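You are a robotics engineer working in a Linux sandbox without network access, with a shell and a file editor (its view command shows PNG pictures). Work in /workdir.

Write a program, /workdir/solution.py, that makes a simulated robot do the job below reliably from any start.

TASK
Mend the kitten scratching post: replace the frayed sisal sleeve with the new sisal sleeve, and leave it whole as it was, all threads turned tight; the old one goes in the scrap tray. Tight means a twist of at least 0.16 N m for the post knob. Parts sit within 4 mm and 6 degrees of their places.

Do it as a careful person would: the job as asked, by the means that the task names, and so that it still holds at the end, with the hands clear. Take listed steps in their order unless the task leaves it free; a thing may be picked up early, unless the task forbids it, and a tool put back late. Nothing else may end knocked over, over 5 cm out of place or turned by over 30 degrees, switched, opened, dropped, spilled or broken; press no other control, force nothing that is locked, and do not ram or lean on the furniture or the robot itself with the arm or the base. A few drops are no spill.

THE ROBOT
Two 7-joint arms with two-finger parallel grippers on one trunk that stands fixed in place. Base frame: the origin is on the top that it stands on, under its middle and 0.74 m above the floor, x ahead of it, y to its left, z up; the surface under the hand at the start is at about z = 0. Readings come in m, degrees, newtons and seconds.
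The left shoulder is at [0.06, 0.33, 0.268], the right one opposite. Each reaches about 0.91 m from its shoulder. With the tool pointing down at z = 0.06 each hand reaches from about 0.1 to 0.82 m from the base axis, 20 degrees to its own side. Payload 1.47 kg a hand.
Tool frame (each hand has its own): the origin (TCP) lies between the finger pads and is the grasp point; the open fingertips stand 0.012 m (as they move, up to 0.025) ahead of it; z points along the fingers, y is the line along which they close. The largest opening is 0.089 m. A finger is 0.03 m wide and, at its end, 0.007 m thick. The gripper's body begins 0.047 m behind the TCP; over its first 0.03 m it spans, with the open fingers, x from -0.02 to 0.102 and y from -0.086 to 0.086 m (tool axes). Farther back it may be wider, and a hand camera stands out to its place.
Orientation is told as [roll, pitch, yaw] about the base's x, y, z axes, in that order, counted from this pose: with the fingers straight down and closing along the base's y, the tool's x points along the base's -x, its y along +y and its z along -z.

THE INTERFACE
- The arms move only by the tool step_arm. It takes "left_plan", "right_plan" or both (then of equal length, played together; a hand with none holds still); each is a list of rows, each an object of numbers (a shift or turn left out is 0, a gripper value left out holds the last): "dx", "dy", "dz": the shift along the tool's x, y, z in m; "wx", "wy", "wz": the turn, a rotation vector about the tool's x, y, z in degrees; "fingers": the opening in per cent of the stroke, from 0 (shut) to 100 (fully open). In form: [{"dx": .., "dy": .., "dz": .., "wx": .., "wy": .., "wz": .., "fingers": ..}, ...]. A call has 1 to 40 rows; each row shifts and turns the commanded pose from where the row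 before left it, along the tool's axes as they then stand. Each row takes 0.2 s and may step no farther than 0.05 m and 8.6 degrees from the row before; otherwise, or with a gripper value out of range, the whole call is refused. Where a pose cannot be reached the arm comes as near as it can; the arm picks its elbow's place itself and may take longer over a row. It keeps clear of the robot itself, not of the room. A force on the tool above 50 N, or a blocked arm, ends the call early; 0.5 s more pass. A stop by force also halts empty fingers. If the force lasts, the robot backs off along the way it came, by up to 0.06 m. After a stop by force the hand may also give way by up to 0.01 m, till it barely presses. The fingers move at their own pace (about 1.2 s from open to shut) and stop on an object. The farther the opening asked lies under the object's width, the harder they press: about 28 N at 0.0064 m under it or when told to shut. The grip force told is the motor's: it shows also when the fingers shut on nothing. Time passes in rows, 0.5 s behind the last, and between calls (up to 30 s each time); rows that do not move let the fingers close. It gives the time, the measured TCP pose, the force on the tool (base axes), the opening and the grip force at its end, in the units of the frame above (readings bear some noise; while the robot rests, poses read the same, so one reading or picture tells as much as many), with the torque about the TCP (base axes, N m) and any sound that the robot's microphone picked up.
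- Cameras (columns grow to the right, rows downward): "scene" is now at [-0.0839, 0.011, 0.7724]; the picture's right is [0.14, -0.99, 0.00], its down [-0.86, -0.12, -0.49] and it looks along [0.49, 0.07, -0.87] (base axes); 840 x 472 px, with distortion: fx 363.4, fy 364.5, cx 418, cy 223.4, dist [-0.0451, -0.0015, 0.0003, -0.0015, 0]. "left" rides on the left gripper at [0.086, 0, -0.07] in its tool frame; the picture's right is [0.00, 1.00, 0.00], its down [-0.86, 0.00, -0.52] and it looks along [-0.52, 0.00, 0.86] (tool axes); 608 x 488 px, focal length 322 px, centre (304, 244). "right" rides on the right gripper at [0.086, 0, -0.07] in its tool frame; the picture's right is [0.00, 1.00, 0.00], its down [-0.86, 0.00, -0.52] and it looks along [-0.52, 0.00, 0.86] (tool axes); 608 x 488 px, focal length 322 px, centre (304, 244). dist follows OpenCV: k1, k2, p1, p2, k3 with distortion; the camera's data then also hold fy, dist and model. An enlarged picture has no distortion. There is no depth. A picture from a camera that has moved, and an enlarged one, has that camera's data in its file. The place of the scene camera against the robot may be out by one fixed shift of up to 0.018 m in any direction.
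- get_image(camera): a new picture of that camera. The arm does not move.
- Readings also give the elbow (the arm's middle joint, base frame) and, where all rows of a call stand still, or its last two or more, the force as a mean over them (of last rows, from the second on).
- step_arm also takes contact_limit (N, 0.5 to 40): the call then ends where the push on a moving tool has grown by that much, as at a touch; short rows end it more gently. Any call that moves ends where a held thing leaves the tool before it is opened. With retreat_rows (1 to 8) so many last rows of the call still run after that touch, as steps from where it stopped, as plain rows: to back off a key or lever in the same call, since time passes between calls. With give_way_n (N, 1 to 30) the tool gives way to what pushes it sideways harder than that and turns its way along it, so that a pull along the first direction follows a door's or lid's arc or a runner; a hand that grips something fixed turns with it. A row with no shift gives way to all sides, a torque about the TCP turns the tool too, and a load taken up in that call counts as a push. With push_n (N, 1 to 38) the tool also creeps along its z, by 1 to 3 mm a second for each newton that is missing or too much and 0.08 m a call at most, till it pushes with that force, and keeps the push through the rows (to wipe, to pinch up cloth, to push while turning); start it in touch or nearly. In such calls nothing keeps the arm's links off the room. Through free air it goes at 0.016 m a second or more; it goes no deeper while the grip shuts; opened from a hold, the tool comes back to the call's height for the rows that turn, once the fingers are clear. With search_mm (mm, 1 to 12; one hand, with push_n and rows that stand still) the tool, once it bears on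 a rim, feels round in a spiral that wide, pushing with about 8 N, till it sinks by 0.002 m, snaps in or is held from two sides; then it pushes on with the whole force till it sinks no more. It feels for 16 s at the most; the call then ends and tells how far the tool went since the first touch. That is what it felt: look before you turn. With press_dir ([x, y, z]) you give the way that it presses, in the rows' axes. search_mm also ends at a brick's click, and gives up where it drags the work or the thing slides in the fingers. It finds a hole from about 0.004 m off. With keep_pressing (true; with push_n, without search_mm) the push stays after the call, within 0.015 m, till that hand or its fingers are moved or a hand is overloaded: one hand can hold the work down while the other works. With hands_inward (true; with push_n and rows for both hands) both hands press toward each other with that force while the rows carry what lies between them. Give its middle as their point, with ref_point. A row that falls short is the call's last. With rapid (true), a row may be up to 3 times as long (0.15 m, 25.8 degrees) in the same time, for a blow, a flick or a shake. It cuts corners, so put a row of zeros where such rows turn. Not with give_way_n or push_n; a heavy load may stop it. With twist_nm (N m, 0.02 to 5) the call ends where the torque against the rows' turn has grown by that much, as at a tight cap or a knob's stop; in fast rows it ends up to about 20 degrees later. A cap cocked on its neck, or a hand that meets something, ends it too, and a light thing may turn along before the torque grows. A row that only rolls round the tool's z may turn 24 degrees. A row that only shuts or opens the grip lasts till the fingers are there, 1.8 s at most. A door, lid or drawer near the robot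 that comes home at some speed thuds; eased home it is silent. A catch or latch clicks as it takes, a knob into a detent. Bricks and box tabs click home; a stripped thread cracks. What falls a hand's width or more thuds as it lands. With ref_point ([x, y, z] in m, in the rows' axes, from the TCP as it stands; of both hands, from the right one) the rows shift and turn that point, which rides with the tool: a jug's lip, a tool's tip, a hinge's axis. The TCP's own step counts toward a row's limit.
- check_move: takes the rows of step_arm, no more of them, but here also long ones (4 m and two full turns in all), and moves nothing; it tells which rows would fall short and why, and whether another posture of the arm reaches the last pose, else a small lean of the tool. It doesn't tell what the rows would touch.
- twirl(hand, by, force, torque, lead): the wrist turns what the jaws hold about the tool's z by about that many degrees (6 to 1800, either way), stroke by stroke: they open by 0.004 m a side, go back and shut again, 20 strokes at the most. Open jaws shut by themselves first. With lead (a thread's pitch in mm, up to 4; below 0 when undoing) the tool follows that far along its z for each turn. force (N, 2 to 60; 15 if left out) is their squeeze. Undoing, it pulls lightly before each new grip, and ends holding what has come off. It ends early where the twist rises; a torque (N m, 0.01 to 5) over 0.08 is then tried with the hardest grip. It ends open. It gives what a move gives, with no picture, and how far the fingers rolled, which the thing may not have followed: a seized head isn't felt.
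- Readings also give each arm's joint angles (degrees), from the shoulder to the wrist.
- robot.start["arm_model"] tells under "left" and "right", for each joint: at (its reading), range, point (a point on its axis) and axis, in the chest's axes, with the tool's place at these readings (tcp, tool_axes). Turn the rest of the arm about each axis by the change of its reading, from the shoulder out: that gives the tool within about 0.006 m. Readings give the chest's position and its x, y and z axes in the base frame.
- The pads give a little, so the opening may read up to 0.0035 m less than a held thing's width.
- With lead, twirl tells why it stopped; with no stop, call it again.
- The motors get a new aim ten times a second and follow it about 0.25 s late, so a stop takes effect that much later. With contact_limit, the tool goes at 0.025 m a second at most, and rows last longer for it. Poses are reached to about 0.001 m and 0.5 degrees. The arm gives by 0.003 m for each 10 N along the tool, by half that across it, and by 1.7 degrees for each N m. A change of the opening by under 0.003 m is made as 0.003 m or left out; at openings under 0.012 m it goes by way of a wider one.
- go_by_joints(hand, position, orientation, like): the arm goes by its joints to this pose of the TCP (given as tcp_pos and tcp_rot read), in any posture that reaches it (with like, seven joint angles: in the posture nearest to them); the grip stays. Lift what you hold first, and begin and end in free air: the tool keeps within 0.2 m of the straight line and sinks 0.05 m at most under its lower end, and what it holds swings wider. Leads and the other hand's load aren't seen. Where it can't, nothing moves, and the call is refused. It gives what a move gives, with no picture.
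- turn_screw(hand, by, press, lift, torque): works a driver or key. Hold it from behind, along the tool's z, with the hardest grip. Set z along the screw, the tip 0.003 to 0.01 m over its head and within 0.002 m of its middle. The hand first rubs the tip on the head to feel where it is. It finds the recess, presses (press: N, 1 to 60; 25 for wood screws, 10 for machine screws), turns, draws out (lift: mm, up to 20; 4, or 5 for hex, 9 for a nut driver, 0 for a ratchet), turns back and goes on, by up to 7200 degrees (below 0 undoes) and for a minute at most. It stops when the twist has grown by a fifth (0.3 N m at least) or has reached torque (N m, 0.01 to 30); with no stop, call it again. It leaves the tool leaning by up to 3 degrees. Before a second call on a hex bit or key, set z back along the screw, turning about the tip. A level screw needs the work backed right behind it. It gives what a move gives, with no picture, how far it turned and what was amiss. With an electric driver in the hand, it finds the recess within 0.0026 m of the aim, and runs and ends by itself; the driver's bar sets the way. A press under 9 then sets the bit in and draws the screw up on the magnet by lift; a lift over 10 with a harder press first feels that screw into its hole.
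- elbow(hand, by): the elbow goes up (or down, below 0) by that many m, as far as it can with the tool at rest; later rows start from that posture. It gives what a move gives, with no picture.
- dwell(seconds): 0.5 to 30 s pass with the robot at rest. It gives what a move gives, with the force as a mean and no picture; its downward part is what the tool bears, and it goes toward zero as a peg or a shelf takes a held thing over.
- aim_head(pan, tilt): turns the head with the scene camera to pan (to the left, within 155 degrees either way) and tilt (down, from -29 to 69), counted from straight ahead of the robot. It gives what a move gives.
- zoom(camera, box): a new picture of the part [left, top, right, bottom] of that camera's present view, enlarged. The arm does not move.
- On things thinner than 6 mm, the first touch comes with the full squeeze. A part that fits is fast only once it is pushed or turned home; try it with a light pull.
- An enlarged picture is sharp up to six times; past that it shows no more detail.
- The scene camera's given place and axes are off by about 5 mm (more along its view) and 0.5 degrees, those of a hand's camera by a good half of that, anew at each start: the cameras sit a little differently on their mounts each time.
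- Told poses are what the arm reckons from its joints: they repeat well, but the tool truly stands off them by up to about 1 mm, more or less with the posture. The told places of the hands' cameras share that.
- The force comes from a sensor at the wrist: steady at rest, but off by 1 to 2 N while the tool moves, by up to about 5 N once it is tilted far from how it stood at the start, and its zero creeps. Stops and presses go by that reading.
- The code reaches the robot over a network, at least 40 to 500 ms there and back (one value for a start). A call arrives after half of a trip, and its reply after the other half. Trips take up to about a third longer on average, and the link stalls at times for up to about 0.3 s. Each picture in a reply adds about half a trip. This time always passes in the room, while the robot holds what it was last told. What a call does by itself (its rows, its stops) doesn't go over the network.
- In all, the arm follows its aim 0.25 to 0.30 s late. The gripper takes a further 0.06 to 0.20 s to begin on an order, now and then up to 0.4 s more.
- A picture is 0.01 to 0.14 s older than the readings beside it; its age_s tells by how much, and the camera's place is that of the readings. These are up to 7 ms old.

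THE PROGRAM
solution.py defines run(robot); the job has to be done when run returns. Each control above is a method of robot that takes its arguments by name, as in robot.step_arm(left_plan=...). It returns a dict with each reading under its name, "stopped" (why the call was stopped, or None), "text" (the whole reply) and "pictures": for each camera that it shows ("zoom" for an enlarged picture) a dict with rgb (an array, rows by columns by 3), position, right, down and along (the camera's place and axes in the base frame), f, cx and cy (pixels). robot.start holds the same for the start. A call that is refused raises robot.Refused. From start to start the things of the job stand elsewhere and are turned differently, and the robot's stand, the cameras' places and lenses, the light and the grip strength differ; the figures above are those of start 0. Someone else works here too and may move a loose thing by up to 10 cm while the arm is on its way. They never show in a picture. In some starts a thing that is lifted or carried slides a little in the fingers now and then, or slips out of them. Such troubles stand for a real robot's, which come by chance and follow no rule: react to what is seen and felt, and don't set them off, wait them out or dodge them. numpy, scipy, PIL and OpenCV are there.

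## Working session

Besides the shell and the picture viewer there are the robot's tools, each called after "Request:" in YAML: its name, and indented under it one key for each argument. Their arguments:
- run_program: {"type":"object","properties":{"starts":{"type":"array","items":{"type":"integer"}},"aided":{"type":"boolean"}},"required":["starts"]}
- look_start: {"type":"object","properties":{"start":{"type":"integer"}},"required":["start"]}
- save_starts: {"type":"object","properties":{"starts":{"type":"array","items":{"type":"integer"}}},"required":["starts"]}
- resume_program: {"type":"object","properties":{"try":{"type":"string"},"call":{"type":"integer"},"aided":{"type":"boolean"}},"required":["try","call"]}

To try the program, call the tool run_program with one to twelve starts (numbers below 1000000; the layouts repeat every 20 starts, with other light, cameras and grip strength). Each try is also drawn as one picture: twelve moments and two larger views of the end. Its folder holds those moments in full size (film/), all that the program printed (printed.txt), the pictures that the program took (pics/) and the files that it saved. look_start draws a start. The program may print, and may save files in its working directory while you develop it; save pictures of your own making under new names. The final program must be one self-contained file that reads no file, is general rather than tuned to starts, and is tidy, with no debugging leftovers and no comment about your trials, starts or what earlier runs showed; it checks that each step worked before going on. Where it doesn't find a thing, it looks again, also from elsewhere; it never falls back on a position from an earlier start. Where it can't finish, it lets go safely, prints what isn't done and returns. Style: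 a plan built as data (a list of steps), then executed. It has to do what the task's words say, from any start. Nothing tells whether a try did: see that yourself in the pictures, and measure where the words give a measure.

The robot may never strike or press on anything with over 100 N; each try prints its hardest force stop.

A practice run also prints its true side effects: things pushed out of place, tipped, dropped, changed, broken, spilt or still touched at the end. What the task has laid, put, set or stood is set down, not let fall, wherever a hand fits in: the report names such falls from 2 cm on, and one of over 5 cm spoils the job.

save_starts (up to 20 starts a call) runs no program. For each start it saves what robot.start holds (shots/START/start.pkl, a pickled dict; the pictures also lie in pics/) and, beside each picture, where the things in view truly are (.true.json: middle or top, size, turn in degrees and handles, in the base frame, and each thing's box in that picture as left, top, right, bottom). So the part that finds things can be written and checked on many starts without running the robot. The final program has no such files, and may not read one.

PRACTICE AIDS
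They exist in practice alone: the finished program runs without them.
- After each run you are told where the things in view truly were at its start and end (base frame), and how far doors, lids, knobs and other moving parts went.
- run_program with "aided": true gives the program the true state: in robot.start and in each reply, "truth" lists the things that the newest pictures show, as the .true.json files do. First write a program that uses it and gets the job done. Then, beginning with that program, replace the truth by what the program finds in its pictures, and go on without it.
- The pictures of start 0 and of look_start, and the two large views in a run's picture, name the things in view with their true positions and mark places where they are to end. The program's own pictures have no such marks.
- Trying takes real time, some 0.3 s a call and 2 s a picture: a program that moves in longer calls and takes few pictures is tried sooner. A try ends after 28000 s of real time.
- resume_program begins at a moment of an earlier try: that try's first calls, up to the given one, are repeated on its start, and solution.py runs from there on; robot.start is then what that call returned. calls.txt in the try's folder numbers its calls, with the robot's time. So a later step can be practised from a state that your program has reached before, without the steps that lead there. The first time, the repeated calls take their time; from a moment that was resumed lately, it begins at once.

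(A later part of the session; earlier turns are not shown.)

```bash
cd /workdir && cat src/3_vision.py
```

```text
# --------------------------------------------------------------------------------------------- vision

RANDOM = np.random.default_rng(0)
FINE, FINEST = 0.0013, 0.0006    # how closely outlines are held against edges
UNMOVED = Place(np.zeros(3), np.eye(3))
NO_BALLS = np.zeros((0, 4))


def nudge(numbers):
    """A place made of a shift and a rotation vector."""
    return Place(numbers[..., :3], Rotation.from_rotvec(numbers[..., 3:], degrees=True).as_matrix())


def sample(image, pixels):
    """The image's values at rows of pixel positions; zero outside it."""
    return cv2.remap(image, np.clip(pixels, -9, 2000).astype(np.float32), None, cv2.INTER_LINEAR)


class View:
    """A picture with its camera, its edges and colours, and what stands in its way."""

    def __init__(self, name, picture, mounts, robot_balls):
        self.name, self.mounts, self.robot_balls = name, mounts, robot_balls
        self.told = Place(np.array(picture["position"]), np.column_stack([picture[key] for key in ("right", "down", "along")]))
        self.focal = np.array([picture["f"], picture.get("fy") or picture["f"]])
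        self.middle = np.array([picture["cx"], picture["cy"]]) - 0.5
        rgb = np.asarray(picture["rgb"], np.float32)
        if picture.get("dist") is not None:
            lens = np.vstack([np.column_stack([np.diag(self.focal), self.middle]), [0, 0, 1]])
            maps = cv2.initUndistortRectifyMap(lens, np.array(picture["dist"], float), None, lens, rgb.shape[1::-1], cv2.CV_32F)
            rgb = cv2.remap(rgb, *maps, cv2.INTER_LINEAR, borderMode=cv2.BORDER_REPLICATE)
        red, green, blue = np.moveaxis(np.log(rgb + 10), 2, 0)
        self.tones = np.dstack([(red + green + blue) / 3, red - green, blue - green])
        self.edge_maps = {}
        self.hide(NO_BALLS)

    @property
    def camera(self):
        return self.told @ self.mounts.get(self.name, UNMOVED)

    def project(self, points):
        """Pixel positions and depths."""
        camera = self.camera
        local = (points - camera.centre) @ camera.axes
        return self.middle + self.focal * local[..., :2] / np.maximum(local[..., 2:], 1e-4), local[..., 2]

    def hide(self, balls):
        """Take all that lies behind the robot or these balls as unseen."""
        balls = np.vstack([self.robot_balls, balls])
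        self.depth = np.full(self.tones.shape[:2], 9.0, np.float32)
        rims, depths = self.project(ball_rims(balls[:, :3], balls[:, 3], self.camera.centre))
        for index in np.argsort(-depths.mean(1)):
            if depths[index].min() > 0.005:
                cv2.fillConvexPoly(self.depth, np.round(rims[index]).astype(np.int32), float(depths[index].mean()))

    def sees(self, pixels, depths):
        return sample(self.depth, np.round(pixels)) > np.maximum(depths, 0.01)

    def edge_map(self, level):
        """At 1 / 2 ** level of the size: on edges, a unit vector at twice the angle of their normal."""
        if level not in self.edge_maps:
            tones = self.tones * np.float32([1.0, 1.5, 1.0])
            for _ in range(level):
                tones = cv2.pyrDown(tones)
            tones = cv2.GaussianBlur(tones, (0, 0), 0.5 if level else 1.0)
            across, down = (cv2.Sobel(tones, -1, *order, scale=1 / 8) for order in ((1, 0), (0, 1)))
            power = (across ** 2 + down ** 2).sum(2)
            doubled = np.dstack([(across ** 2 - down ** 2).sum(2), 2 * (across * down).sum(2)])
            self.edge_maps[level] = doubled / (cv2.dilate(power, np.ones((3, 3)), iterations=2) + 0.025 ** 2)[..., None]
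        return self.edge_maps[level]

    def edges_at(self, pixels, depths, tolerance):
        """The edges at rows of pixel positions, in a picture whose pixels span about the tolerance."""
        level = int(np.clip(np.round(np.log2(self.focal[0] * tolerance / max(np.median(depths[0]), 0.05))), 0, 3))
        return sample(self.edge_map(level), pixels / 2 ** level)

    def edges_along(self, lines, tolerance):
        """For each segment of these lines, how well an edge follows it (-1 to 1) and whether it is in view."""
        pixels, depths = self.project(lines)
        middles, (dx, dy) = (pixels[:, 1:] + pixels[:, :-1]) / 2, np.moveaxis(unit(np.diff(pixels, axis=1)), 2, 0)
        edges = self.edges_at(middles, depths.T, tolerance)
        return edges[..., 0] * (dy ** 2 - dx ** 2) - edges[..., 1] * 2 * dx * dy, self.sees(middles, depths[:, 1:])

    def colour_at(self, points, colour):
        """For rows of points, how well the colour is shown there (0 to 1) and whether they are in view."""
        pixels, depths = self.project(points)
        tones, (low, high) = sample(self.tones, pixels), np.float32(colour).T
        return np.clip(0.5 + np.minimum(tones - low, high - tones).min(2) / 0.1, 0, 1), self.sees(pixels, depths)


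def ring(radius, z, angles):
    """Points on a circle round the z axis."""
    return np.stack(np.broadcast_arrays(*np.moveaxis(radius * heading(angles), -1, 0), z), -1)


def ball_rims(centres, radii, eye, count=32):
    """The circles along which balls are seen against their background."""
    sight, radii = centres - eye, np.asarray(radii)[..., None]
    share = np.minimum((radii / norm(sight)[..., None]) ** 2, 1)
    across = unit(np.cross(sight, [0.6, 0.8, 0.1]))
    plane = np.stack([across, np.cross(unit(sight), across)], -2) * (radii * np.sqrt(1 - share))[..., None]
    return (centres - share * sight)[..., None, :] + heading(np.linspace(0, 360, count + 1)) @ plane


def barrel_outline(part, places, eye):
    """The rim and the bore of a round body's near end, and the line round its flanks and far end."""
    sight = eye - places.centre
    along = (sight * places.axis).sum(1, keepdims=True)
    axis, out = places.axis * np.sign(along), sight - along * places.axis
    facing = Place(places.centre, np.stack([unit(out), np.cross(axis, unit(out)), axis], -1))
    flank = np.degrees(np.arccos(part.radius / np.maximum(norm(out), part.radius)))[:, None]
    end, angles = part.height / 2 - part.bevel, np.linspace(-180, 180, 21)
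    end_shows = np.clip(8 * (abs(along) - end) / norm(sight)[:, None], 0, 1)
    side = np.linspace(end, -end, 2 + int(part.height / 0.012))[:-1]
    far = ring(part.radius, np.r_[side, [-end] * 9, side[::-1]], flank * np.r_[0 * side - 1, np.linspace(-1, 1, 9), 0 * side + 1])
    return [(facing.points(ring(part.radius, end, angles)), np.maximum(end_shows, abs(angles[1:] - 9) < flank)),
            (facing.points(ring(part.bore, end, angles)), end_shows * (part.bore > 0)),
            (facing.points(far), flank / 90)]


def slab_points(slab, plan):
    """The points on the slab's upper face over these points of its ground plan."""
    if slab is LEAFLET:
        up = (plan[:, 1:] / slab.half[1] + 1) / 2
        return np.hstack([plan[:, :1], up * LEAFLET_RIDGE + (up - 1) * slab.half[1], (up - 1) * slab.top])
    return np.insert(plan, 2, 0, 1)


def slab_outline(slab, places, eye):
    """The line round a slab's upper face and, for those on the board, the one round its base."""
    quarter, bend = np.divmod(np.arange(14), 3)
    bends = np.sign(heading(90 * quarter + 45)) * np.subtract(slab.half, slab.corner) + slab.corner * heading(90 * quarter + 45 * bend)
    plan = np.vstack([np.linspace(bends[i], bends[i + 1], 10 if bend[i] == 2 else 1, endpoint=False) for i in range(13)])
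    top = places.points(slab_points(slab, plan))
    normal, sight = unit(np.cross(top[:, 12] - top[:, 0], top[:, 24] - top[:, 0])), unit(eye - top[:, 1:])
    lines = [(top, np.clip(2 * (normal[:, None] * sight).sum(2), 0, 1))]
    if slab in (FOOT, TRAY):
        outward = unit(np.cross(np.diff(top, axis=1), [0, 0, 1]))
        lines.append((top - [0, 0, slab.top - BOARD.top], np.clip(4 * (outward * sight).sum(2), 0, 1)))
    return lines


def outline(thing, places, eye):
    """Lines along which the thing shows edges to the eye, for each of these places, with their weights."""
    if isinstance(thing, Slab):
        return slab_outline(thing, places, eye)
    if thing is BALL:
        return [(ball_rims(places.centre, BALL.radius, eye), 1.0)]
    balls = np.moveaxis(places.points(TOY_BALLS), 1, 0) if thing is TOY else []
    return barrel_outline(thing, places, eye) + [(ball_rims(ball, BALL.radius, eye), 1.0) for ball in balls]


def skin(thing):
    """Points of the thing, in its own axes, at which its colour shows from any side."""
    if isinstance(thing, Slab):
        return slab_points(thing, (np.arange(0.5, 24)[:, None] * [1 / 24, 0.382] % 1 - 0.5) * 1.9 * thing.half)
    if thing in (TOY, BALL):
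        centres = TOY_BALLS if thing is TOY else np.zeros((1, 3))
        return np.vstack(centres[:, None] + 0.75 * BALL.radius * np.vstack([np.eye(3), -np.eye(3)]))
    return ring(0.75 * thing.radius, np.linspace(-0.9, 0.9, 12) * (thing.height / 2 - thing.bevel), np.arange(12) * 150)


def cover(thing):
    """Balls, in the thing's own axes, behind which nothing can be seen."""
    if thing is LEAFLET:
        return np.insert(slab_points(thing, grid(np.linspace(-0.9, 0.9, 11), np.linspace(-0.85, 0.85, 8)) * thing.half), 3, 0.028, 1)
    return part_balls(thing) - [0, 0, 0, 0.002] if isinstance(thing, Part) else NO_BALLS


def matcher(thing, views):
    """A measure of how well the views show the thing at given places: about 0.5 where it is, about 0 elsewhere."""
    marks = skin(thing)

    def outline_score(places, tolerance):
        scores = witnesses = 0
        for view in views:
            followed = seen = whole = 0
            for line, weight in outline(thing, places, view.camera.centre):
                fits, shows = view.edges_along(line, tolerance)
                followed, seen = followed + (weight * shows * fits).sum(1), seen + (weight * shows).sum(1)
                whole = whole + np.broadcast_to(weight, shows.shape).sum(1)
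            enough = np.maximum(32, 0.6 * whole)
            scores = scores + followed / (np.maximum(seen, enough) + 4)
            witnesses = witnesses + np.minimum(seen / enough, 1)
        return scores / np.maximum(witnesses, (1 + len(views)) / 2)

    def measure(places, tolerance):
        fits, shows = np.concatenate([view.colour_at(places.points(marks), thing.colour) for view in views], 2)
        coloured, scores = (shows * fits).sum(1) / (shows.sum(1) + 0.3), np.zeros(len(fits))
        if (coloured > 0.3).any():
            scores[coloured > 0.3] = outline_score(places[coloured > 0.3], tolerance)
        return (scores + 0.2) * coloured - 0.2

    return measure


def tracker(part, first_place, first_view, view):
    """A measure of how well, at given places, the view repeats the pattern that the part first showed: 1 at best."""
    angles, shares = np.arange(1200) * 137.5, np.linspace(-0.5, 0.5, 1200)
    on_end, ends = np.arange(1200) % 2 * (part.height < part.width), np.sign(shares) * part.height / 2
    points = np.where(on_end[:, None], ring(part.radius * abs(2 * shares[:, None]) ** 0.5, ends, angles),
                      ring(part.radius - 0.001, shares * part.height, angles))
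    normals = points * np.where(on_end[:, None], [0, 0, 1], [1, 1, 0])
    eye = (first_place.inverse() @ first_view.camera).centre
    points = points[(normals * (eye - points)).sum(1) > 0]
    if part is TOY:
        points = np.vstack([points, *ball_rims(TOY_BALLS, [BALL.radius] * 2, eye, 100)])
    pixels, depths = first_view.project(first_place[None].points(points))

    def measure(places, tolerance):
        pattern = first_view.edges_at(pixels, depths, tolerance) * first_view.sees(pixels, depths)[..., None]
        edges = view.edges_at(view.project(places.points(points))[0], depths, tolerance)
        return (edges * pattern).sum((1, 2)) / ((pattern ** 2).sum() + 1)

    return measure


def knob_as_seen(place, view):
    """The knob's place, turned over if need be: the end with the dark hole is its underside."""
    facing = unit(view.camera.centre - place.centre) @ place.axis
    circles = [ring(radius, np.sign(facing) * KNOB.height / 2, np.arange(0, 360, 30)) for radius in (0.0015, 0.008)]
    middle, round_it = np.median(sample(view.tones, view.project(place.points(np.array(circles)))[0])[..., 0], 1)
    print('  hole %.2f facing %.2f' % (round_it - middle, facing))  # DEV
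    if abs(facing) > 0.35 and (round_it - middle > 0.25) == (facing > 0):
        return place @ Place.at((0, 0), 0, roll=180)
    return place


def moved(place, numbers, axes=np.eye(3)):
    """The place shifted, and turned about its centre, by rows of six numbers that count along these axes."""
    change = nudge(numbers)
    return Place(place.centre + change.centre @ axes.T, axes @ change.axes @ axes.T @ place.axes)


def refine(measure, place, freedom, axes=np.eye(3), finest=FINE):
    """The best place near this one and its score, by drawing ever closer lots. Freedom is their first spread."""
    mean, factor = np.zeros(6), np.eye(6)
    for tolerance in [*np.geomspace(1.5 * np.median(freedom[:3]), finest, 6), *[finest] * np.count_nonzero(freedom)]:
        lots = mean + np.vstack([0 * mean, RANDOM.standard_normal((200, 6)) @ factor.T])
        scores = measure(moved(place, lots * freedom, axes), tolerance) - 0.002 * lots ** 2 @ np.sign(freedom)
        best, weights = lots[np.argsort(-scores)[:25]], np.linspace(1, 0.1, 25) ** 2
        mean = np.average(best, 0, weights)
        factor = np.linalg.cholesky(np.cov(best.T, aweights=weights) + 0.1 * factor @ factor.T)
    place = moved(place, mean * freedom, axes)
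    return place, measure(place[None], finest)[0]


def best_of(finds):
    """Of pairs of a place and its score, the one that scores highest."""
    return max(finds, key=lambda find: find[1], default=(None, -1.0))


def locate(measure, guesses, freedom, axes=np.eye(3), finest=FINE):
    """The best place that grows from the most promising of these guesses, and its score."""
    def rate(places, tolerance):
        return np.concatenate([measure(places[i:i + 2000], tolerance) for i in range(0, len(places.z), 2000)])

    spread, count, finds = np.median(freedom[:3]), len(guesses.z), []
    guesses = guesses[np.repeat(np.argsort(-rate(guesses, 1.5 * spread))[:30 + count // 50], 30)]
    guesses = moved(guesses, RANDOM.standard_normal((len(guesses.z), 6)) * freedom, axes)
    scores = rate(guesses, max(0.7 * spread, finest))
    while len(finds) < min(3 + count // 10000, 8) and scores.max() > -1:
        guess = guesses[np.argmax(scores)]
        finds.append(refine(measure, guess, np.multiply(freedom, 0.6), axes, finest))
        scores[(norm(guesses.centre - guess.centre) < 3 * spread) & (guesses.axis @ guess.axis > 0.9)] = -1
    return best_of(finds)


def around(place, reach, turns=(0,), step=0.005):
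    """Guesses on the level of a place."""
    shifts = np.linspace(-reach, reach, 1 + 2 * round(reach / step))
    return moved(place, grid(shifts, shifts, [0], [0], [0], turns))


class Eyes:
    """The cameras, and how each sits off its told place."""

    def __init__(self, link, arms):
        self.link, self.arms, self.mounts = link, arms, {}
        self.glances = cycle(np.add(link.now["head pan, tilt"], [(0, 0), (0, -10), (25, -5), (-25, -5)]).tolist())
        self.wide = None

    def view(self, call, camera, **arguments):
        picture, = self.link.call(call, camera=camera, **arguments)["pictures"].values()
        return View(camera, picture, self.mounts, np.vstack([arm.body() for arm in self.arms]))

    def hand(self, arm):
        return self.view("get_image", arm.side)

    def scene(self):
        self.wide = self.view("get_image", "scene")
        return self.wide

    def glance(self):
        """A picture from the scene camera, each time with the head turned another way."""
        pan, tilt = next(self.glances)
        if self.wide:
            self.link.call("aim_head", pan=pan, tilt=tilt)
        return self.scene()

    def closer(self, point, radius):
        """An enlarged picture from the scene camera."""
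        pixel, depth = self.wide.project(point)
        size = np.array(self.wide.tones.shape[1::-1]) - 1
        half = min(self.wide.focal[0] * radius / max(depth, 0.1), size[1] / 2)
        pixel = np.clip(pixel, half, size - half)
        return self.view("zoom", "scene", box=[int(number) for number in (*(pixel - half), *(pixel + half))])

    def calibrate(self, post, sightings):
        """Find the post's place and the cameras' mounts that best agree with the sightings.

        A sighting is a view, a point in the post's axes, and where that view alone makes this point out to be.
        """
        names = sorted({view.name for view, _, _ in sightings})
        usual = np.ravel([[0.012 if name == "scene" else 0.004] * 3 + [0.3] * 3 for name in names])

        def unpack(numbers):
            place = Place.at(post.xy + 0.01 * numbers[:2], post.z, post.yaw + numbers[2])
            return place, dict(zip(names, map(nudge, (numbers[3:] * usual).reshape(-1, 6))))

        def misfits(numbers):
            place, mounts = unpack(numbers)
            rows = [numbers[3:]]
            for view, point, seen in sightings:
                ought = ((view.told @ mounts[view.name]).inverse() @ place).points(point)[0]
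                seen = view.camera.inverse().points(seen)[0]
                rows += [(ought / ought[2] - seen / seen[2])[:2] * view.focal / 0.7, [(norm(ought) / norm(seen) - 1) / 0.01]]
            return np.concatenate(rows)

        solved = least_squares(misfits, np.zeros(3 + len(usual)), loss="soft_l1")
        print('  calibrated', len(sightings), np.round(np.percentile(abs(solved.fun), [50, 85, 100]), 1), np.round(solved.x[3:] * usual, 4).tolist())  # DEV
        if np.percentile(abs(solved.fun), 85) > 4:
            raise Trouble("the pictures of the post disagree")
        post, mounts = unpack(solved.x)
        self.mounts.update(mounts)
        return post
```

```bash
cd /workdir && cat src/4_bench.py
```

```text
# ---------------------------------------------------------------------------------------------- bench

ON_LEVEL = (0.003, 0.003, 0, 0, 0, 3)
ANY_WAY = (0.003, 0.003, 0.005, 6, 6, 4)
IN_JAWS = (0.0007, 0, 0.0007, 0, 1.5, 0)
LIKELY, SURE = 0.2, 0.3     # scores of a match
BETTER = 0.12               # by how much a match must beat the one at the expected place

# What to look for first, how far round (the toy arm, once that is found), in what steps and over what turn.
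SURVEY = [(LEAFLET, 0.5, 0.02, 360), (TRAY, 0.5, 0.015, 180), (TOY, 0.4, 0.008, 180), (FOOT, 0.03, 0.006, 90),
          (BOARD, 0.06, 0.006, 180)]


def recheck(measure, place, guesses, freedom, axes=np.eye(3), finest=FINE):
    """The place, or one that grows from the guesses and scores clearly better; with its score."""
    score = measure(place[None], finest)[0]
    other, other_score = locate(measure, guesses, freedom, axes, finest)
    print('  recheck %.2f %.2f' % (score, other_score), *np.round(1000 * (other.centre - place.centre) @ axes, 1), '|', *np.round(Rotation.from_matrix(other.axes @ place.axes.T).as_rotvec(degrees=True) @ axes, 1))  # DEV
    return (other, other_score) if other_score > max(score + BETTER, LIKELY) else (place, score)


class Bench:
    """What is known of where things are, and the looking that keeps it true."""

    def __init__(self, link, arms):
        self.arms, self.eyes = arms, Eyes(link, arms)
        self.places = {}
        self.last_seen = {}     # x and y of the parts whose place is not known
        self.doubts = []        # places at which a part was sought in vain
        self.toy_turn = 0.0     # of the toy arm against the foot, as found

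    # ---- knowing

    @property
    def stack(self):
        """The parts that are on the rod."""
        return [thing for thing, place in self.places.items()
                if isinstance(thing, Part) and norm(place.xy - self.places[FOOT].xy) < ROD_RADIUS]

    def seat(self, part):
        foot = self.places[FOOT]
        return Place.at(foot.xy, part.seat + part.height / 2, foot.yaw + self.toy_turn * (part is TOY))

    def note(self, part, place):
        self.places[part] = place

    def shift(self, slab, place):
        """Note a slab's new place; the foot takes along what is on its rod."""
        change = place @ self.places[slab].inverse()
        for thing in self.stack * (slab is FOOT) + [slab]:
            self.note(thing, change @ self.places[thing])

    def forget(self, part):
        place = self.places.pop(part)
        self.last_seen[part] = place.xy
        return place

    def doubt(self, part):
        self.doubts.append(self.forget(part))

    def in_tray(self, part):
        tray = self.places[TRAY]
        return part in self.places and outside(self.places[part].centre, [block(tray.xy, 0, TRAY.half, tray.yaw)])[0] < 0

    def lies_in_tray(self, part):
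        """Whether the part rests on the tray's floor."""
        return self.in_tray(part) and self.places[part].z < TRAY_FLOOR + part.width / 2 + 0.006

    @property
    def toy_askew(self):
        """How far the toy arm is turned from the way it was found."""
        return abs(wrap(self.places[TOY].yaw - self.seat(TOY).yaw, 180)) if TOY in self.stack else 90.0

    def blocks(self, spare=0.0):
        """All obstacles: the robot's mast and arm bases, the rod, and the things. Tall ones are grown by spare."""
        blocks = [block((0, 0), 0.12, radius=0.06), block((-0.01, 0), 0.9, radius=0.03)]
        blocks += [block(arm.shoulder, 0.33, radius=0.085) for arm in self.arms]
        if FOOT in self.places:
            blocks.append(block(self.places[FOOT].xy, STUD_TOP, radius=ROD_RADIUS))
        blocks = np.array(blocks + [each for thing, place in self.places.items() for each in blocks_of(thing, place)])
        blocks[:, -2] += spare * np.minimum(blocks[:, -1] / 0.1, 1) ** 2
        return blocks

    def free_spots(self, part):
        """Rows [x, y, yaw, drawback] at which the part has room on the bare table.

        The best ones are near the post and away from the open ends of the tent-shaped leaflet.
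        """
        on_table = np.vstack([corners(slab, self.places[slab])[:, :2] for slab in (BOARD, LEAFLET)]
                             + [arm.shoulder for arm in self.arms])
        low, high, post = on_table.min(0) + [0.14, 0], on_table.max(0), self.places[FOOT].xy
        spots = grid(np.arange(low[0], high[0], 0.007), np.arange(low[1], high[1], 0.015), np.arange(0, 360, 30))
        balls, blocks = part_balls(part), self.blocks()
        centres = Place.at(spots[:, :2], 0.0, spots[:, 2]).points(balls[:, :3])[..., :2]
        gaps = outside(centres, blocks) - balls[:, 3, None]
        room, elbow_room = gaps.min((1, 2)), gaps[..., blocks[:, -1] > 0.12].min((1, 2))
        open_ends = self.places[LEAFLET].points(np.outer([1, -1], [LEAFLET.half[0], 0, 0]))[:, :2]
        wants = [0.015 - room, 0.08 - elbow_room, 0.22 - norm(spots[:, None, :2] - open_ends).min(1)]
        spots = np.column_stack([spots, norm(spots[:, :2] - post) + [5, 2, 1.5] @ np.maximum(wants, 0)])
        left = (room > 0.003) & (elbow_room > 0.05) & ((centres >= low) & (centres <= high)).all((1, 2))
        left &= norm(spots[:, :2] - self.last_seen.get(part, post)) > 0.07
        chosen = []
        while len(chosen) < 14 and left.any():
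            apart = norm(spots[:, :2] - spots[left][np.argmin(spots[left, 3]), :2])
            chosen.append(spots[left & (apart == 0)])
            left &= apart > 0.07
        if not chosen:
            raise Trouble(f"there is no room for the {part.name}")
        return np.vstack(chosen)

    def floor(self, points):
        """The height of what a loose part would lie on at these points."""
        low, cell = points.reshape(-1, 2).min(0), 0.003
        index = np.round((points - low) / cell).astype(int)
        cells = low + cell * np.stack(np.indices(index.reshape(-1, 2).max(0) + 1), -1)
        tray = self.places[TRAY]
        blocks = np.vstack([self.blocks(), block(tray.xy, TRAY_FLOOR, TRAY.half, tray.yaw)])
        return ((outside(cells, blocks) < 0) * blocks[:, -1]).max(-1)[index[..., 0], index[..., 1]]

    def resting_places(self, part, middle, reach):
        """Guesses at how the part has come to rest: flat or on its side, and leaning where the ground steps."""
        shifts = np.arange(-reach, reach, 0.008)
        rolls = (0, TOY_ON_SIDE, -TOY_ON_SIDE) if part is TOY else (0, 90)
        spots = grid(shifts, shifts, np.arange(0, 180, 9 if part.height > 0.1 or part is TOY else 20), rolls)
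        spots = spots[norm(spots[:, :2]) < reach]
        xy, yaw, roll = spots[:, :2] + middle, spots[:, 2], spots[:, 3]
        length, thickness = np.where(roll % 180, [[part.height], [part.width]], [[part.width], [part.height]])
        steps = length[:, None] * [0.03, 0.15, 0.3, 0.45]
        ahead, behind = self.floor(xy[:, None] + np.multiply.outer([1, -1], steps[..., None] * heading(yaw + 90)[:, None]))
        slopes = (ahead[:, :, None] - behind[:, None]) / (steps[:, :, None] + steps[:, None])
        heights = (behind[:, None] + slopes * steps[:, None]).reshape(len(spots), -1)
        slope = slopes.reshape(len(spots), -1)[np.arange(len(spots)), heights.argmax(1)]
        places = Place.at(xy, heights.max(1) + np.hypot(1, slope) * thickness / 2, yaw, roll + np.degrees(np.arctan(slope)))
        return places[(heights.max(1) < 0.06) & (abs(slope) < 1.5) & ((places.tilt > 1) | (yaw == 0) | (part is TOY))]

    def lookouts(self, part):
        """Places from over which to look for the part."""
        post = self.places[FOOT].xy
        start = self.last_seen.get(part, post)
        return [start + 0.06 * heading(angle) for angle in (90, 270)] + [post + 0.22 * heading(angle) for angle in (90, 270, 0, 180)]

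    # ---- looking

    def matcher(self, thing, views, within=None, load=NO_BALLS):
        """The thing's matcher in these views, without what the other known things and a hand's load hide."""
        balls = [place.balls(cover(other)) for other, place in self.places.items() if other not in (thing, within)]
        if FOOT in self.places and thing is not KNOB:
            balls.append(self.places[FOOT].balls(grid([0], [0], np.arange(0, ROD_TOP - FOOT.top, 0.01), [ROD_RADIUS])))
        for view in views:
            view.hide(np.vstack([load, *balls]))
        return matcher(thing, views)

    def survey(self, views):
        """Find the things of the job, save the new sleeve, in these views."""
        self.places.clear()
        for thing, reach, step, period in SURVEY:
            xy = self.places[TOY].xy if TOY in self.places else (reach, 0.0)
            middle = Place.at(xy, TOY.seat + TOY.height / 2 if thing is TOY else thing.top)
            guesses = around(middle, reach, np.arange(0, period, 6), step)
            place, score = locate(self.matcher(thing, views), guesses, (step / 2, step / 2, 0, 0, 0, 3))
            print('  survey', thing.name, np.round(place.xy, 3), round(place.yaw, 1), round(score, 2))  # DEV
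            if score < LIKELY / 2:
                raise Trouble(f"the {thing.name} is not in sight")
            self.note(thing, place)
        self.toy_turn = wrap(self.places[TOY].yaw - self.places[FOOT].yaw)
        for part in (OLD, OAK, BRUSH, TOY, KNOB):
            self.note(part, self.seat(part))

    def calibrate(self, views):
        """Learn the post's exact place, and how the cameras sit, from the toy arm's balls and the foot."""
        toy, foot, sightings = self.places[TOY], self.places[FOOT], []
        for view in views:
            marks = [(BALL, point) for point in TOY_BALLS]
            for thing, point in marks + [(FOOT, np.array([0, 0, foot.z - toy.z]))] * (view.name == "scene"):
                measure = self.matcher(thing, [view], within=TOY)
                rough = Place(toy.points(point)[0], foot.axes)
                sight, aside = np.linalg.svd((rough.centre - view.camera.centre)[None])[2].T, np.arange(-0.039, 0.04, 0.003)
                guesses = moved(rough, grid(aside[::4], aside, aside, [0], [0], [0]), sight)
                exact, score = locate(measure, guesses, (0.006, 0.002, 0.002, 0, 0, 0), sight, FINEST)
                if score > SURE:
                    sightings.append((view, point, exact.centre))
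        cameras = [view.name for view, _, _ in sightings]
        if cameras.count("scene") < 2 or len(cameras) - cameras.count("scene") < 4:
            raise Trouble("the toy arm's balls do not show clearly")
        toy = self.eyes.calibrate(toy, sightings)
        self.shift(FOOT, Place.at(toy.xy, foot.z, toy.yaw - self.toy_turn))
        for slab in (LEAFLET, TRAY, BOARD):
            self.note(slab, locate(self.matcher(slab, views), around(self.places[slab], 0.06, (-3, 0, 3)), ON_LEVEL)[0])
        foot, _ = refine(self.matcher(FOOT, views), self.places[FOOT], ON_LEVEL)
        self.toy_turn = wrap(toy.yaw - foot.yaw)
        self.shift(FOOT, Place.at(toy.xy, foot.z, foot.yaw))
        self.note(TOY, toy)

    def look_over(self, arm, load):
        """See whether the post, the tray or the leaflet has been moved."""
        views = [self.eyes.scene(), self.eyes.hand(arm)]
        for slab in (LEAFLET, TRAY, FOOT):
            known = self.places[slab]
            measures = [self.matcher(slab, [view], load=load) for view in views[:1 if slab is LEAFLET else 2]]
            staying = max(measure(known[None], FINE)[0] for measure in measures)
            guesses = around(known, 0.12, np.arange(-30, 31, 6), 0.008)
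            place, score = best_of(locate(measure, guesses, ON_LEVEL) for measure in measures)
            print('  over', slab.name, '%.2f %.2f' % (staying, score), *np.round(1000 * (place.xy - known.xy), 1), round(wrap(place.yaw - known.yaw), 1), 'MOVED' * int(score > max(staying + BETTER, SURE)))  # DEV
            if score > max(staying + BETTER, SURE) and (slab is not LEAFLET or norm(place.xy - known.xy) > 0.02):
                self.shift(slab, place)

    def settle(self, part, measure, guesses):
        """The part's place and its score. It rests as one of the guesses does, unless the ground is uneven."""
        place, score = locate(measure, guesses, ON_LEVEL)
        rim = (part.width / 2 + 0.003) * heading(np.arange(0, 360, 30))
        if np.ptp(self.floor(place.balls(part_balls(part))[:, None, :2] + rim)) == 0:
            return place, score
        return recheck(measure, place, place[None], ANY_WAY)

    def confirm(self, part, arm):
        """With the hand over the part, see where exactly that is by now; tells whether it is in sight."""
        known, view = self.forget(part), self.eyes.hand(arm)
        measure = self.matcher(part, [view])
        turns = [0] if known.tilt < 1 and part is not TOY else np.arange(-24, 25, 8)
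        place, score = self.settle(part, measure, around(known, 0.015, turns))
        if score < SURE + BETTER:
            other, other_score = self.settle(part, measure, self.resting_places(part, known.xy, 0.13))
            if other_score > max(score + BETTER, SURE):
                place, score = other, other_score
        print('  confirm', part.name, round(score, 2), np.round(place.centre, 4), round(place.tilt), round(place.yaw, 1))  # DEV
        self.note(part, knob_as_seen(place, view) if part is KNOB else place)
        if score < LIKELY:
            self.doubt(part)
        return part in self.places

    def stays(self, part, arm):
        """With the open fingers round the part, tell whether that is still in its place."""
        known = self.places[part]
        place, score = recheck(self.matcher(part, [self.eyes.hand(arm)]), known, around(known, 0.1), ON_LEVEL)
        if score > SURE and norm(place.xy - known.xy) > 0.004:
            self.note(part, place)
        return self.places[part] is known

    def over_seat(self, part, arm):
        """How far over its seat a part on the rod is seen to be."""
        seat = self.seat(part)
        guesses = Place.at(seat.xy, seat.z + np.arange(-0.003, 0.016, 0.001))
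        place, score = locate(self.matcher(part, [self.eyes.hand(arm)]), guesses, (0.0002, 0.0002, 0.001, 0, 0, 0))
        print('  over seat', round(score, 2), np.round(1000 * (place.centre - seat.centre), 1))  # DEV
        return place.z - seat.z

    def in_hand(self, part, grasp, first_sight, arm):
        """The held part's place in the tool frame. First_sight is its place and the view when the jaws had shut."""
        place, shifts = arm.tool @ grasp, np.arange(-0.012, 0.013, 0.0015)
        turns = np.arange(-9, 10, 3) if part is TOY else [0]
        guesses = moved(place, grid(shifts, [0], shifts, [0], np.arange(-12, 13, 2), turns), place.axes)
        measure, freedom = tracker(part, *first_sight, self.eyes.hand(arm)), (*IN_JAWS[:5], 1.5 * (part is TOY))
        return arm.tool.inverse() @ recheck(measure, place, guesses, freedom, place.axes, FINEST)[0]

    def search(self, part, views, middle):
        """Look for the part on the rod and all round this middle; gives its likeliest place with its score."""
        match = self.matcher(part, views)

        def measure(places, tolerance):
            doubts = sum((norm(places.centre - doubted.centre) < 0.02) & (abs(places.axis @ doubted.axis) > 0.9)
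                         for doubted in self.doubts)
            return match(places, tolerance) - BETTER * doubts

        top = max([FOOT.top] + [other.seat + other.height for other in self.stack])
        heights = np.arange(KNOB.seat if part is KNOB else min(top, ROD_TOP), STUD_TOP, 0.004) + part.height / 2
        on_rod = Place.at(self.places[FOOT].xy, *grid(heights, np.arange(0, 180, 6) if part is TOY else [0]).T)
        place, score = best_of([self.settle(part, measure, self.resting_places(part, middle, 0.4)),
                                locate(measure, on_rod, np.multiply(ON_LEVEL, 0.4))])
        print('  search', part.name, round(score, 2), np.round(place.centre, 4), round(place.tilt), round(place.yaw, 1))  # DEV
        return place, score
```

```bash
cd /workdir && cat src/5_job.py
```

```text
# ------------------------------------------------------------------------------------------------ job

LEAST_LEAN = -60.0
FINGER_TIP = np.array([0.015, 0.0, 0.026])      # its corner in the tool frame
EXTRA_LEANS = (0, 25, -25)
WIDE, NARROW = 0.028, 0.014     # how much wider than a part the fingers open
PROBES = [np.zeros(2)] + [size * heading(angle) for size, count in ((1.0, 6), (1.85, 12))
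                          for angle in sorted(np.arange(count) * 360 / count, key=lambda angle: abs(wrap(angle, 180)))]


def most_lean(part):
    """Beyond this lean the hand's camera would meet the table beside the part."""
    return max(30.0, part.lean + 15)


def rod_rise(part):
    """How far over its seat a part is clear of the stud."""
    return STUD_TOP + 0.03 - part.seat


def levelled(part, place, floor):
    """The place that the part settles into on a level floor."""
    axis = unit(place.axis * ([0, 0, 1] if abs(place.axis[2]) > 0.7 else [1, 1, 0]))
    turn = Rotation.from_rotvec(np.cross(place.axis, axis)).as_matrix()
    return Place(np.r_[place.xy, floor + half_height(part, axis)], turn @ place.axes)


def grasps(part, place, extra_leans=(0,)):
    """Tool poses at which to take the part, each followed by the lean that would then hold it upright."""
    options = []
    either_end = part not in (KNOB, TOY)
    for axis in [axis for axis in (place.axis, -place.axis) if axis[2] > -0.3] if either_end else [place.axis]:
        if part is TOY:
            yaws = place.yaw + np.array([0, 180])
        elif norm(axis[:2]) < 0.1:
            yaws = place.yaw + np.arange(0, 360, 45 if part is KNOB else 36)
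        else:
            yaws = bearing(axis) + np.array([0, 180])
        for yaw, extra in grid(yaws, extra_leans):
            slope = wrap(np.degrees(np.arctan2(axis[:2] @ heading(yaw), axis[2])) - 30) + 30
            lean = np.clip(part.lean - slope, LEAST_LEAN, most_lean(part)) + extra
            tcp = place.centre + part.grip * (axis if part.lean else -tool_axes(yaw, lean)[:, 2])
            if lean and not part.lean:
                tips_reach = FINGER_TIP @ abs(tool_axes(yaw, lean)[2])
                tcp[2] = max(tcp[2], place.z - half_height(part, axis) + tips_reach)
            options.append([*tcp, yaw, lean, lean + slope])
    return np.array(options)


class Job:
    """The skills that the steps of the plan use. One arm works at a time while the other one rests."""

    def __init__(self, robot):
        link = Link(robot)
        self.arm, self.other = Arm(link, "right"), Arm(link, "left")
        self.bench = Bench(link, [self.arm, self.other])
        self.held = None        # the part in the fingers
        self.grasp = None       # its place in the tool frame
        self.first_sight = None  # its place, and the hand's view of it, when the jaws had shut

    # ---- moving about

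    def front(self, opening=None):
        """Balls in the tool frame that cover the fingers and what they hold."""
        if self.held:
            return np.vstack([finger_balls(self.held.width + NARROW), self.grasp.balls(part_balls(self.held))])
        return finger_balls(opening or self.arm.reading("width"))

    def travel(self, goals, rise=0.0, opening=None, drawbacks=0.0, spare=0.0):
        """Go to a pose by rise over the goal that is best, by its route and its drawback; gives that goal.

        A part is carried on a way that is short and low.
        """
        routes = self.arm.routes(goals, rise)
        costs = self.arm.rehearse(routes, self.front(opening), self.bench.blocks(spare), self.other)
        if self.held:
            costs += (norm(np.diff(routes[..., :3], axis=1)) * (2 + 5 * (routes[:, 1:, 2] + routes[:, :-1, 2]))).sum(1)
        costs += np.repeat(np.broadcast_to(drawbacks, len(goals)), len(Arm.DETOURS))
        for _ in range(20):
            best = np.argmin(costs)
            if not np.isfinite(costs[best]):
                break
            if self.arm.can_take(routes[best]):
                self.arm.move(*routes[best, 1:-1], speed=0.15 if self.held else 0.22, opening=opening)
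                return routes[best, -1]
            costs[(routes[:, -1] == routes[best, -1]).all(1)] += 1
            costs[best] = np.inf
        raise NoWay(f"the {self.arm.side} arm has no clear way")

    def rest(self):
        """Take the working arm aside, out of the other's way and of the scene camera's view."""
        places = [self.arm.shoulder + 0.38 * heading(angle * np.sign(self.arm.shoulder[1])) for angle in (50, 60)]
        if norm(self.arm.aim.xy - places).min() > 0.01:
            self.travel([pose(xy, 0.48, self.arm.easy_yaw(xy)) for xy in places])
        if self.arm.twisted:
            self.arm.untwist()

    def change_arms(self):
        self.rest()
        self.arm, self.other = self.other, self.arm

    def reach(self, goals, rise=0.0, opening=STROKE, onward=None):
        """Like travel, with the arm that better suits the goals and the onward poses that are to follow."""
        def cost(arm, poses, descent):
            return arm.rehearse(arm.routes(poses, descent), self.front(opening), self.bench.blocks()).min()

        if self.arm.twisted:
            self.rest()
        efforts = {arm: cost(arm, goals, rise) + (min(cost(arm, onward, 0.2), 50) if onward else 0) + extra
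                   for arm, extra in ((self.arm, 0.0), (self.other, 0.5))}
        for arm in sorted(efforts, key=efforts.get):
            if np.isfinite(efforts[arm]):
                if arm is not self.arm:
                    self.change_arms()
                try:
                    return self.travel(goals, rise, opening)
                except NoWay:
                    continue
        raise NoWay("neither arm has a clear way")

    def lower(self, goal, beyond=0.0, speed=0.025):
        """Go down to the goal, and by beyond past it, or until a touch; gives how far over the goal that ends."""
        self.arm.move(raised(goal, -beyond), speed=speed, touch=TOUCH_N)
        return self.arm.aim.z - goal[2]

    def slide(self, z, speed):
        """Let the held part down along the rod, giving way sideways, to z or till it rests; gives the way left."""
        for _ in range(6):
            before = self.arm.aim.z
            touched = self.arm.move(at_height(self.arm.pose, z), speed=speed, touch=SEAT_N, give_way=GIVE_WAY_N)
            if not touched or before - self.arm.aim.z < 0.0015:
                break
        return self.arm.aim.z - z

    def rise(self):
        """Go straight up until the fingers and their load are over whatever stands beneath them."""
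        front, blocks = self.front(), self.bench.blocks()
        lowest = (self.arm.aim.points(front[:, :3])[:, 2] - front[:, 3]).min()
        top = blocks[outside(self.arm.aim.centre, blocks) < 0.02, -1].max(initial=TRAY.top)
        self.arm.move(raised(self.arm.pose, max(top + 0.012 - lowest, 0)), speed=0.06)

    def hover(self, goal):
        """Shift, at the present height, to right over the goal."""
        self.arm.move(at_height(goal, self.arm.aim.z), speed=0.06)

    # ---- looking

    def look_over(self):
        self.bench.look_over(self.arm, self.arm.tool.balls(self.front()))

    def confirm(self, part):
        """With the hand over the part, see where it is; a round part on the rod is wherever the post is."""
        if part in self.bench.stack:
            self.look_over()
            if part is not TOY:
                return True
        return self.bench.confirm(part, self.arm)

    def find(self, part):
        """A part whose place is not known is looked for from more and more sides."""
        if part in self.bench.places:
            return
        views, finds = [], []
        for xy in self.bench.lookouts(part):
            try:
                self.reach([pose(xy, 0.36, yaw, -20) for yaw in range(0, 360, 30)])
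            except NoWay:
                continue
            views.append(self.bench.eyes.hand(self.arm))
            if len(views) > 1:
                finds.append(self.bench.search(part, views[-2:], xy))
            if best_of(finds)[1] > SURE:
                break
        place, score = best_of(finds)
        if score < LIKELY / 2:
            raise Trouble(f"the {part.name} is nowhere to be seen")
        self.bench.note(part, place)

    # ---- taking parts up

    def reach_over(self, part, onward):
        """Bring a hand over the part, in a tight place with less opening and more lean; gives the grasp pose or None."""
        on_post = part in self.bench.stack
        for margin, leans in ((WIDE, (0,)), (NARROW, (0,)), (NARROW, EXTRA_LEANS)):
            if leans is EXTRA_LEANS:
                self.rest()
            goals = grasps(part, self.bench.places[part], (0,) if on_post else leans)[:, :5]
            try:
                return self.reach(goals, rod_rise(part) if on_post else 0.075, part.width + margin, onward)
            except NoWay:
                continue
        print('  NOWAY', part.name)  # DEV
        self.bench.doubt(part)
        return None

    def approach(self, part, onward=None):
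        """Put the open fingers round the part; gives the lean at which they would hold it upright."""
        for _ in range(5):
            self.find(part)
            place = self.bench.places[part]
            if part is TOY and place.tilt > 50:
                self.tip_upright(place)
                continue
            on_post = part in self.bench.stack
            goal = self.reach_over(part, onward)
            if goal is None or not self.confirm(part):
                continue
            options = grasps(part, self.bench.places[part], EXTRA_LEANS)
            changes = norm(wrap(options[:, :5] - goal) / [0.015, 0.015, 0.015, 15, 15])
            if changes.min() < 1:
                *goal, upright = options[np.argmin(changes)]
                self.hover(goal)
                if self.lower(goal) > 0.004:
                    self.rise()
                    self.bench.doubt(part)
                elif on_post or self.bench.stays(part, self.arm):
                    return upright
                self.rise()
        raise Trouble(f"the fingers do not get round the {part.name}")

    def tip_upright(self, place):
        """Push the toy arm that lies on its side over, so that it stands on its underside."""
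        away = -unit(place.axis[:2])
        start = place.xy - 0.03 * away
        goal = self.reach([pose(start, place.z + 0.034, place.yaw + turn) for turn in (0, 180)], 0.05, 0.013)
        if self.lower(goal) < 0.004:
            self.arm.move(pose(place.xy + 0.02 * away, *goal[2:]), speed=0.02, touch=TOUCH_N)
        self.rise()
        self.bench.forget(TOY)

    def check_grip(self, part):
        if abs(self.arm.reading("width") - part.width - 0.001) > 0.0045 or self.arm.reading("grasp_force") < 8:
            raise Slipped(f"the fingers do not hold the {part.name}")

    def lift(self, part, upright):
        """Lift the part that the fingers have shut on."""
        place = self.bench.places[part]
        self.bench.doubt(part)
        self.check_grip(part)
        self.bench.doubts.clear()
        turn = place.yaw - self.arm.pose[3] if part is TOY else 0.0
        axes = tool_axes(0.0, upright).T @ Place.at((0, 0), 0, turn).axes
        self.held, self.grasp = part, Place((self.arm.tool.inverse() @ place).centre * [1, 0, 1], axes)
        self.first_sight = self.arm.tool @ self.grasp, self.bench.eyes.hand(self.arm)
        self.rise()
        self.check_hold()

    def check_hold(self):
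        """Feel and see how the part now sits in the fingers."""
        self.check_grip(self.held)
        self.grasp = self.bench.in_hand(self.held, self.grasp, self.first_sight, self.arm)

    def pick(self, part, onward=None):
        """Take the part up; tells whether it lay level, so that its place in the fingers is well known."""
        upright = self.approach(part, onward)
        level = abs(wrap(self.bench.places[part].tilt, 90)) < 3
        self.arm.fingers(part.width - 0.009)
        self.lift(part, upright)
        return level

    def take(self, part, onward):
        """End with the part held the way it is mounted. One that lay wrong is set down better and taken anew."""
        for _ in range(6):
            if self.pick(part, onward) and self.holds_well():
                return
            self.park()
        raise Trouble(f"the {part.name} does not come to sit well in the fingers")

    def upright_lean(self):
        """The lean at which the held part stands upright."""
        return np.degrees(np.arctan2(-self.grasp.axis[0], -self.grasp.axis[2]))

    def holds_well(self):
        return abs(self.upright_lean() - self.held.lean) < 10 and abs(norm(self.grasp.centre) - self.held.grip) < 0.012

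    # ---- putting parts down

    def carrying(self, xy, floor, yaw, lean):
        """The tool pose at which the held part rests at this place."""
        turned = Place(np.zeros(3), tool_axes(yaw, lean)) @ self.grasp
        return pose(xy - turned.xy, floor + half_height(self.held, turned.axis) - turned.z, yaw, lean)

    def release(self, place):
        """Let go of the part, which rests at this place, and draw the hand off."""
        part, self.held = self.held, None
        self.bench.note(part, place)
        self.arm.fingers(part.width + NARROW)
        self.rise()
        if not self.confirm(part):
            raise Trouble(f"the {part.name} did not stay where it was put")

    def set_down(self, goal, floor):
        if self.lower(raised(goal, 0.01)) > 0.004 or self.lower(goal, 0.012, speed=0.01) < -0.011:
            self.check_grip(self.held)
            raise Trouble(f"the {self.held.name} did not come to rest at the right height")
        self.release(levelled(self.held, self.arm.aim @ self.grasp, floor))

    def park(self):
        """Set the held part down on a free spot: upright or, where the hand can't lean so far, a quarter turn off."""
        leans = wrap(self.upright_lean() + np.array([0, -90, 90, 180]))
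        lean = next(lean for lean in leans if LEAST_LEAN - 6 < lean < most_lean(self.held) + 6)
        spots = self.bench.free_spots(self.held)
        goals = [self.carrying(spot[:2], 0.0, spot[2], lean) for spot in spots]
        self.set_down(self.travel(goals, 0.06, drawbacks=20 * spots[:, 3], spare=0.015), 0.0)

    def lay_in_tray(self, part):
        """Lay a sleeve lengthwise in the scrap tray."""
        tray, turns = self.bench.places[TRAY], grid([0, 180], [0, -9, 9, -18, 18]).sum(1)
        self.take(part, [pose(tray.xy + part.grip * heading(yaw), 0.05, yaw, part.lean - 90) for yaw in tray.yaw + turns])
        for _ in range(3):
            lean = self.upright_lean() - 90
            goal = self.travel([self.carrying(tray.xy, TRAY_FLOOR, yaw, lean) for yaw in tray.yaw + turns], 0.075)
            self.check_hold()
            self.look_over()
            tray = self.bench.places[TRAY]
            off = self.carrying(tray.xy, TRAY_FLOOR, goal[3], self.upright_lean() - 90) - goal
            if norm(off[:3]) < 0.004 and abs(off[4]) < 3 and abs(wrap(goal[3] - tray.yaw, 180)) < 20:
                return self.set_down(goal, TRAY_FLOOR)
        raise Trouble(f"the {part.name} is out of line with the tray")

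    def thread_on(self, part):
        """Take the part over the post and let it down till it is seated, feeling round for the rod if need be."""
        foot = self.bench.places[FOOT]
        yaws = self.bench.seat(part).yaw + np.arange(0, 360, 180 if part is TOY else 36)
        self.take(part, [pose(foot.xy, part.seat + part.height / 2 + part.grip, yaw, part.lean) for yaw in yaws])

        def seated(yaw):
            turn = (Place(np.zeros(3), tool_axes(0.0, self.upright_lean())) @ self.grasp).yaw
            z = part.seat + (THREAD_LENGTH if part is KNOB else 0.0)
            return self.carrying(self.bench.places[FOOT].xy, z, yaw - turn, self.upright_lean())

        if part is KNOB:
            yaws = self.arm.easy_yaw(foot.xy) + np.array([-20, 0, 20])
        goal = self.travel([seated(yaw) for yaw in yaws], rod_rise(part), drawbacks=(0, 20) if part is TOY else 0)
        self.check_hold()
        self.look_over()
        goal = min((seated(yaw) for yaw in yaws), key=lambda option: abs(wrap(option[3] - goal[3])))
        if norm(goal[:2] - self.arm.aim.xy) > 0.02 or not self.holds_well():
            raise Trouble(f"the {part.name} is out of line with the post")
        self.hover(goal)
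        self.feel_for_rod(raised(goal, THREAD_LENGTH if part is KNOB else ROD_TOP - part.seat))
        if part is not KNOB:
            self.slide(min(goal[2] + 0.006, self.arm.aim.z), 0.025)
            if self.slide(goal[2] - 0.015, 0.008) - 0.015 > (0.02 if part.lean else 0.005):
                raise Trouble(f"the {part.name} sticks on the rod")
        print('  seated', round(1000 * (self.arm.aim.z - goal[2]), 1))  # DEV
        self.check_grip(part)

    def feel_for_rod(self, on_tip):
        """From over the pose where the held part meets the tip of the rod or stud, try round until it goes on."""
        self.lower(raised(on_tip, 0.003))
        for probe in PROBES:
            shift = (0.0018 if self.held is KNOB else 0.0035) * norm(probe) * heading(on_tip[3] + bearing(probe))
            shifted = pose(on_tip[:2] + shift, *on_tip[2:])
            self.hover(shifted)
            if self.held is KNOB:
                left = self.lower(raised(shifted, -0.009), speed=0.008)
            else:
                left = self.slide(on_tip[2] - (0.02 if self.held.lean else 0.011), 0.01)
            if left < 0.005:
                return
            self.check_grip(self.held)
            self.arm.move(raised(self.arm.pose, 0.004), speed=0.02)
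        raise Trouble(f"the {self.held.name} does not find the rod")

    def twirl(self, by, torque):
        """Turn the knob until the robot stops for a reason; gives that reason."""
        for _ in range(7):
            stopped = self.arm.act("twirl", hand=self.arm.side, by=by, force=20, torque=torque,
                                   lead=float(np.sign(by)) * THREAD_PITCH_MM)
            if stopped:
                return stopped
        raise Trouble("the post knob turns without end")

    # ---- steps; each can be begun again after a trouble

    def survey(self):
        self.withdraw()
        self.bench.survey([self.bench.eyes.glance()])

    def calibrate(self):
        """Look at the toy arm's balls from two sides and heights with each hand, to learn how the cameras sit."""
        self.withdraw()
        self.look_over()
        post = self.bench.places[FOOT].xy
        views = [self.bench.eyes.closer(np.r_[post, 0.1], 0.25)]
        for _ in range(2):
            self.change_arms()
            for z, turn in ((0.44, -90), (0.33, -90), (0.33, 90), (0.44, 90)):
                try:
                    self.travel([pose(post, z, self.arm.easy_yaw(post) + turn)], opening=STROKE)
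                except NoWay:
                    continue
                views.append(self.bench.eyes.hand(self.arm))
        self.bench.calibrate(views)

    def unscrew(self, part):
        self.find(part)
        if part in self.bench.stack:
            upright = self.approach(part)
            stopped = self.twirl(-1800, 0.6)
            if "come off" not in stopped:
                raise Trouble(f"undoing the {part.name}: {stopped}")
            self.bench.note(part, Place.at(self.arm.tool.xy, self.arm.tool.z - part.grip))
            self.lift(part, upright)
        self.lay_aside(part)

    def lay_aside(self, part):
        self.find(part)
        if part in self.bench.stack or self.bench.in_tray(part):
            self.pick(part, [pose(spot, 0.03, spot[2]) for spot in self.bench.free_spots(part)[:72:3]])
            self.park()

    def scrap(self, part):
        self.find(part)
        if not self.bench.lies_in_tray(part):
            self.lay_in_tray(part)
            self.look_over()
        if not self.bench.lies_in_tray(part):
            raise Trouble(f"the {part.name} does not lie in the tray")

    def mount(self, part):
        self.thread_on(part)
        self.release(self.bench.seat(part))
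        if part is TOY and self.bench.toy_askew > 2.5:
            raise Trouble(f"the {part.name} sits askew")

    def screw_on(self, part):
        self.find(part)
        if part in self.bench.stack:
            self.unscrew(part)
        if self.bench.toy_askew > 2.5:
            self.mount(TOY)
        self.thread_on(part)
        self.held, start = None, self.arm.aim.z
        self.bench.note(part, self.bench.seat(part))
        stopped = self.twirl(1800, TIGHT_NM)
        if "rose to the torque" not in stopped:
            raise Trouble(f"tightening the {part.name}: {stopped}")
        advance = start - self.arm.aim.z
        self.rise()
        if advance < THREAD_LENGTH / 2 or self.bench.over_seat(part, self.arm) > THREAD_LENGTH - 0.002:
            raise Trouble(f"the {part.name} has jammed above its seat")
        if self.confirm(TOY) and self.bench.toy_askew > 5:
            raise Trouble(f"the {TOY.name} has turned with the {part.name}")

    def withdraw(self):
        self.change_arms()
        self.change_arms()

    def make_safe(self):
        """After a trouble: set down what is still held, if need be right beneath the hand, and lift that clear."""
        try:
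            if self.held:
                self.check_grip(self.held)
                self.rise()
                self.check_hold()
                self.park()
        except Trouble as trouble:
            if self.held and not isinstance(trouble, Slipped):
                self.lower(at_height(self.arm.pose, 0.02))
        if self.held:
            self.bench.last_seen[self.held], self.held = self.arm.aim.xy, None
        if self.arm.reading("width") < 0.06:
            self.arm.fingers(self.arm.reading("width") + 0.03)
        self.rise()


# ----------------------------------------------------------------------------------------------- plan

PLAN = [
    ("find the post, the tray and the leaflet", Job.survey),
    ("measure the post and the cameras", Job.calibrate),
    ("find the new sleeve", Job.find, NEW),
    ("unscrew the post knob and lay it aside", Job.unscrew, KNOB),
    ("lay the toy arm aside", Job.lay_aside, TOY),
    ("lay the brush ring aside", Job.lay_aside, BRUSH),
    ("lay the oak ring aside", Job.lay_aside, OAK),
    ("lay the frayed sleeve in the scrap tray", Job.scrap, OLD),
    ("put the new sleeve on", Job.mount, NEW),
    ("put the oak ring back", Job.mount, OAK),
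    ("put the brush ring back", Job.mount, BRUSH),
    ("put the toy arm back", Job.mount, TOY),
    ("screw the post knob on tight", Job.screw_on, KNOB),
    ("take the hands clear", Job.withdraw),
]
ATTEMPTS = 5


def attempt(job, title, skill, *arguments):
    """Run a skill; tells whether it worked."""
    try:
        skill(job, *arguments)
    except Trouble as trouble:
        print(f"{title}: {trouble}")
        return False
    return True


def run(robot):
    job = Job(robot)
    for index, step in enumerate(PLAN):
        for _ in range(ATTEMPTS):
            if attempt(job, *step):
                break
            attempt(job, "let go safely", Job.make_safe)
        else:
            attempt(job, *PLAN[-1])
            print("Not done: " + "; ".join(title for title, *_ in PLAN[index:]))
            return
    print("The scratching post is mended.")
```

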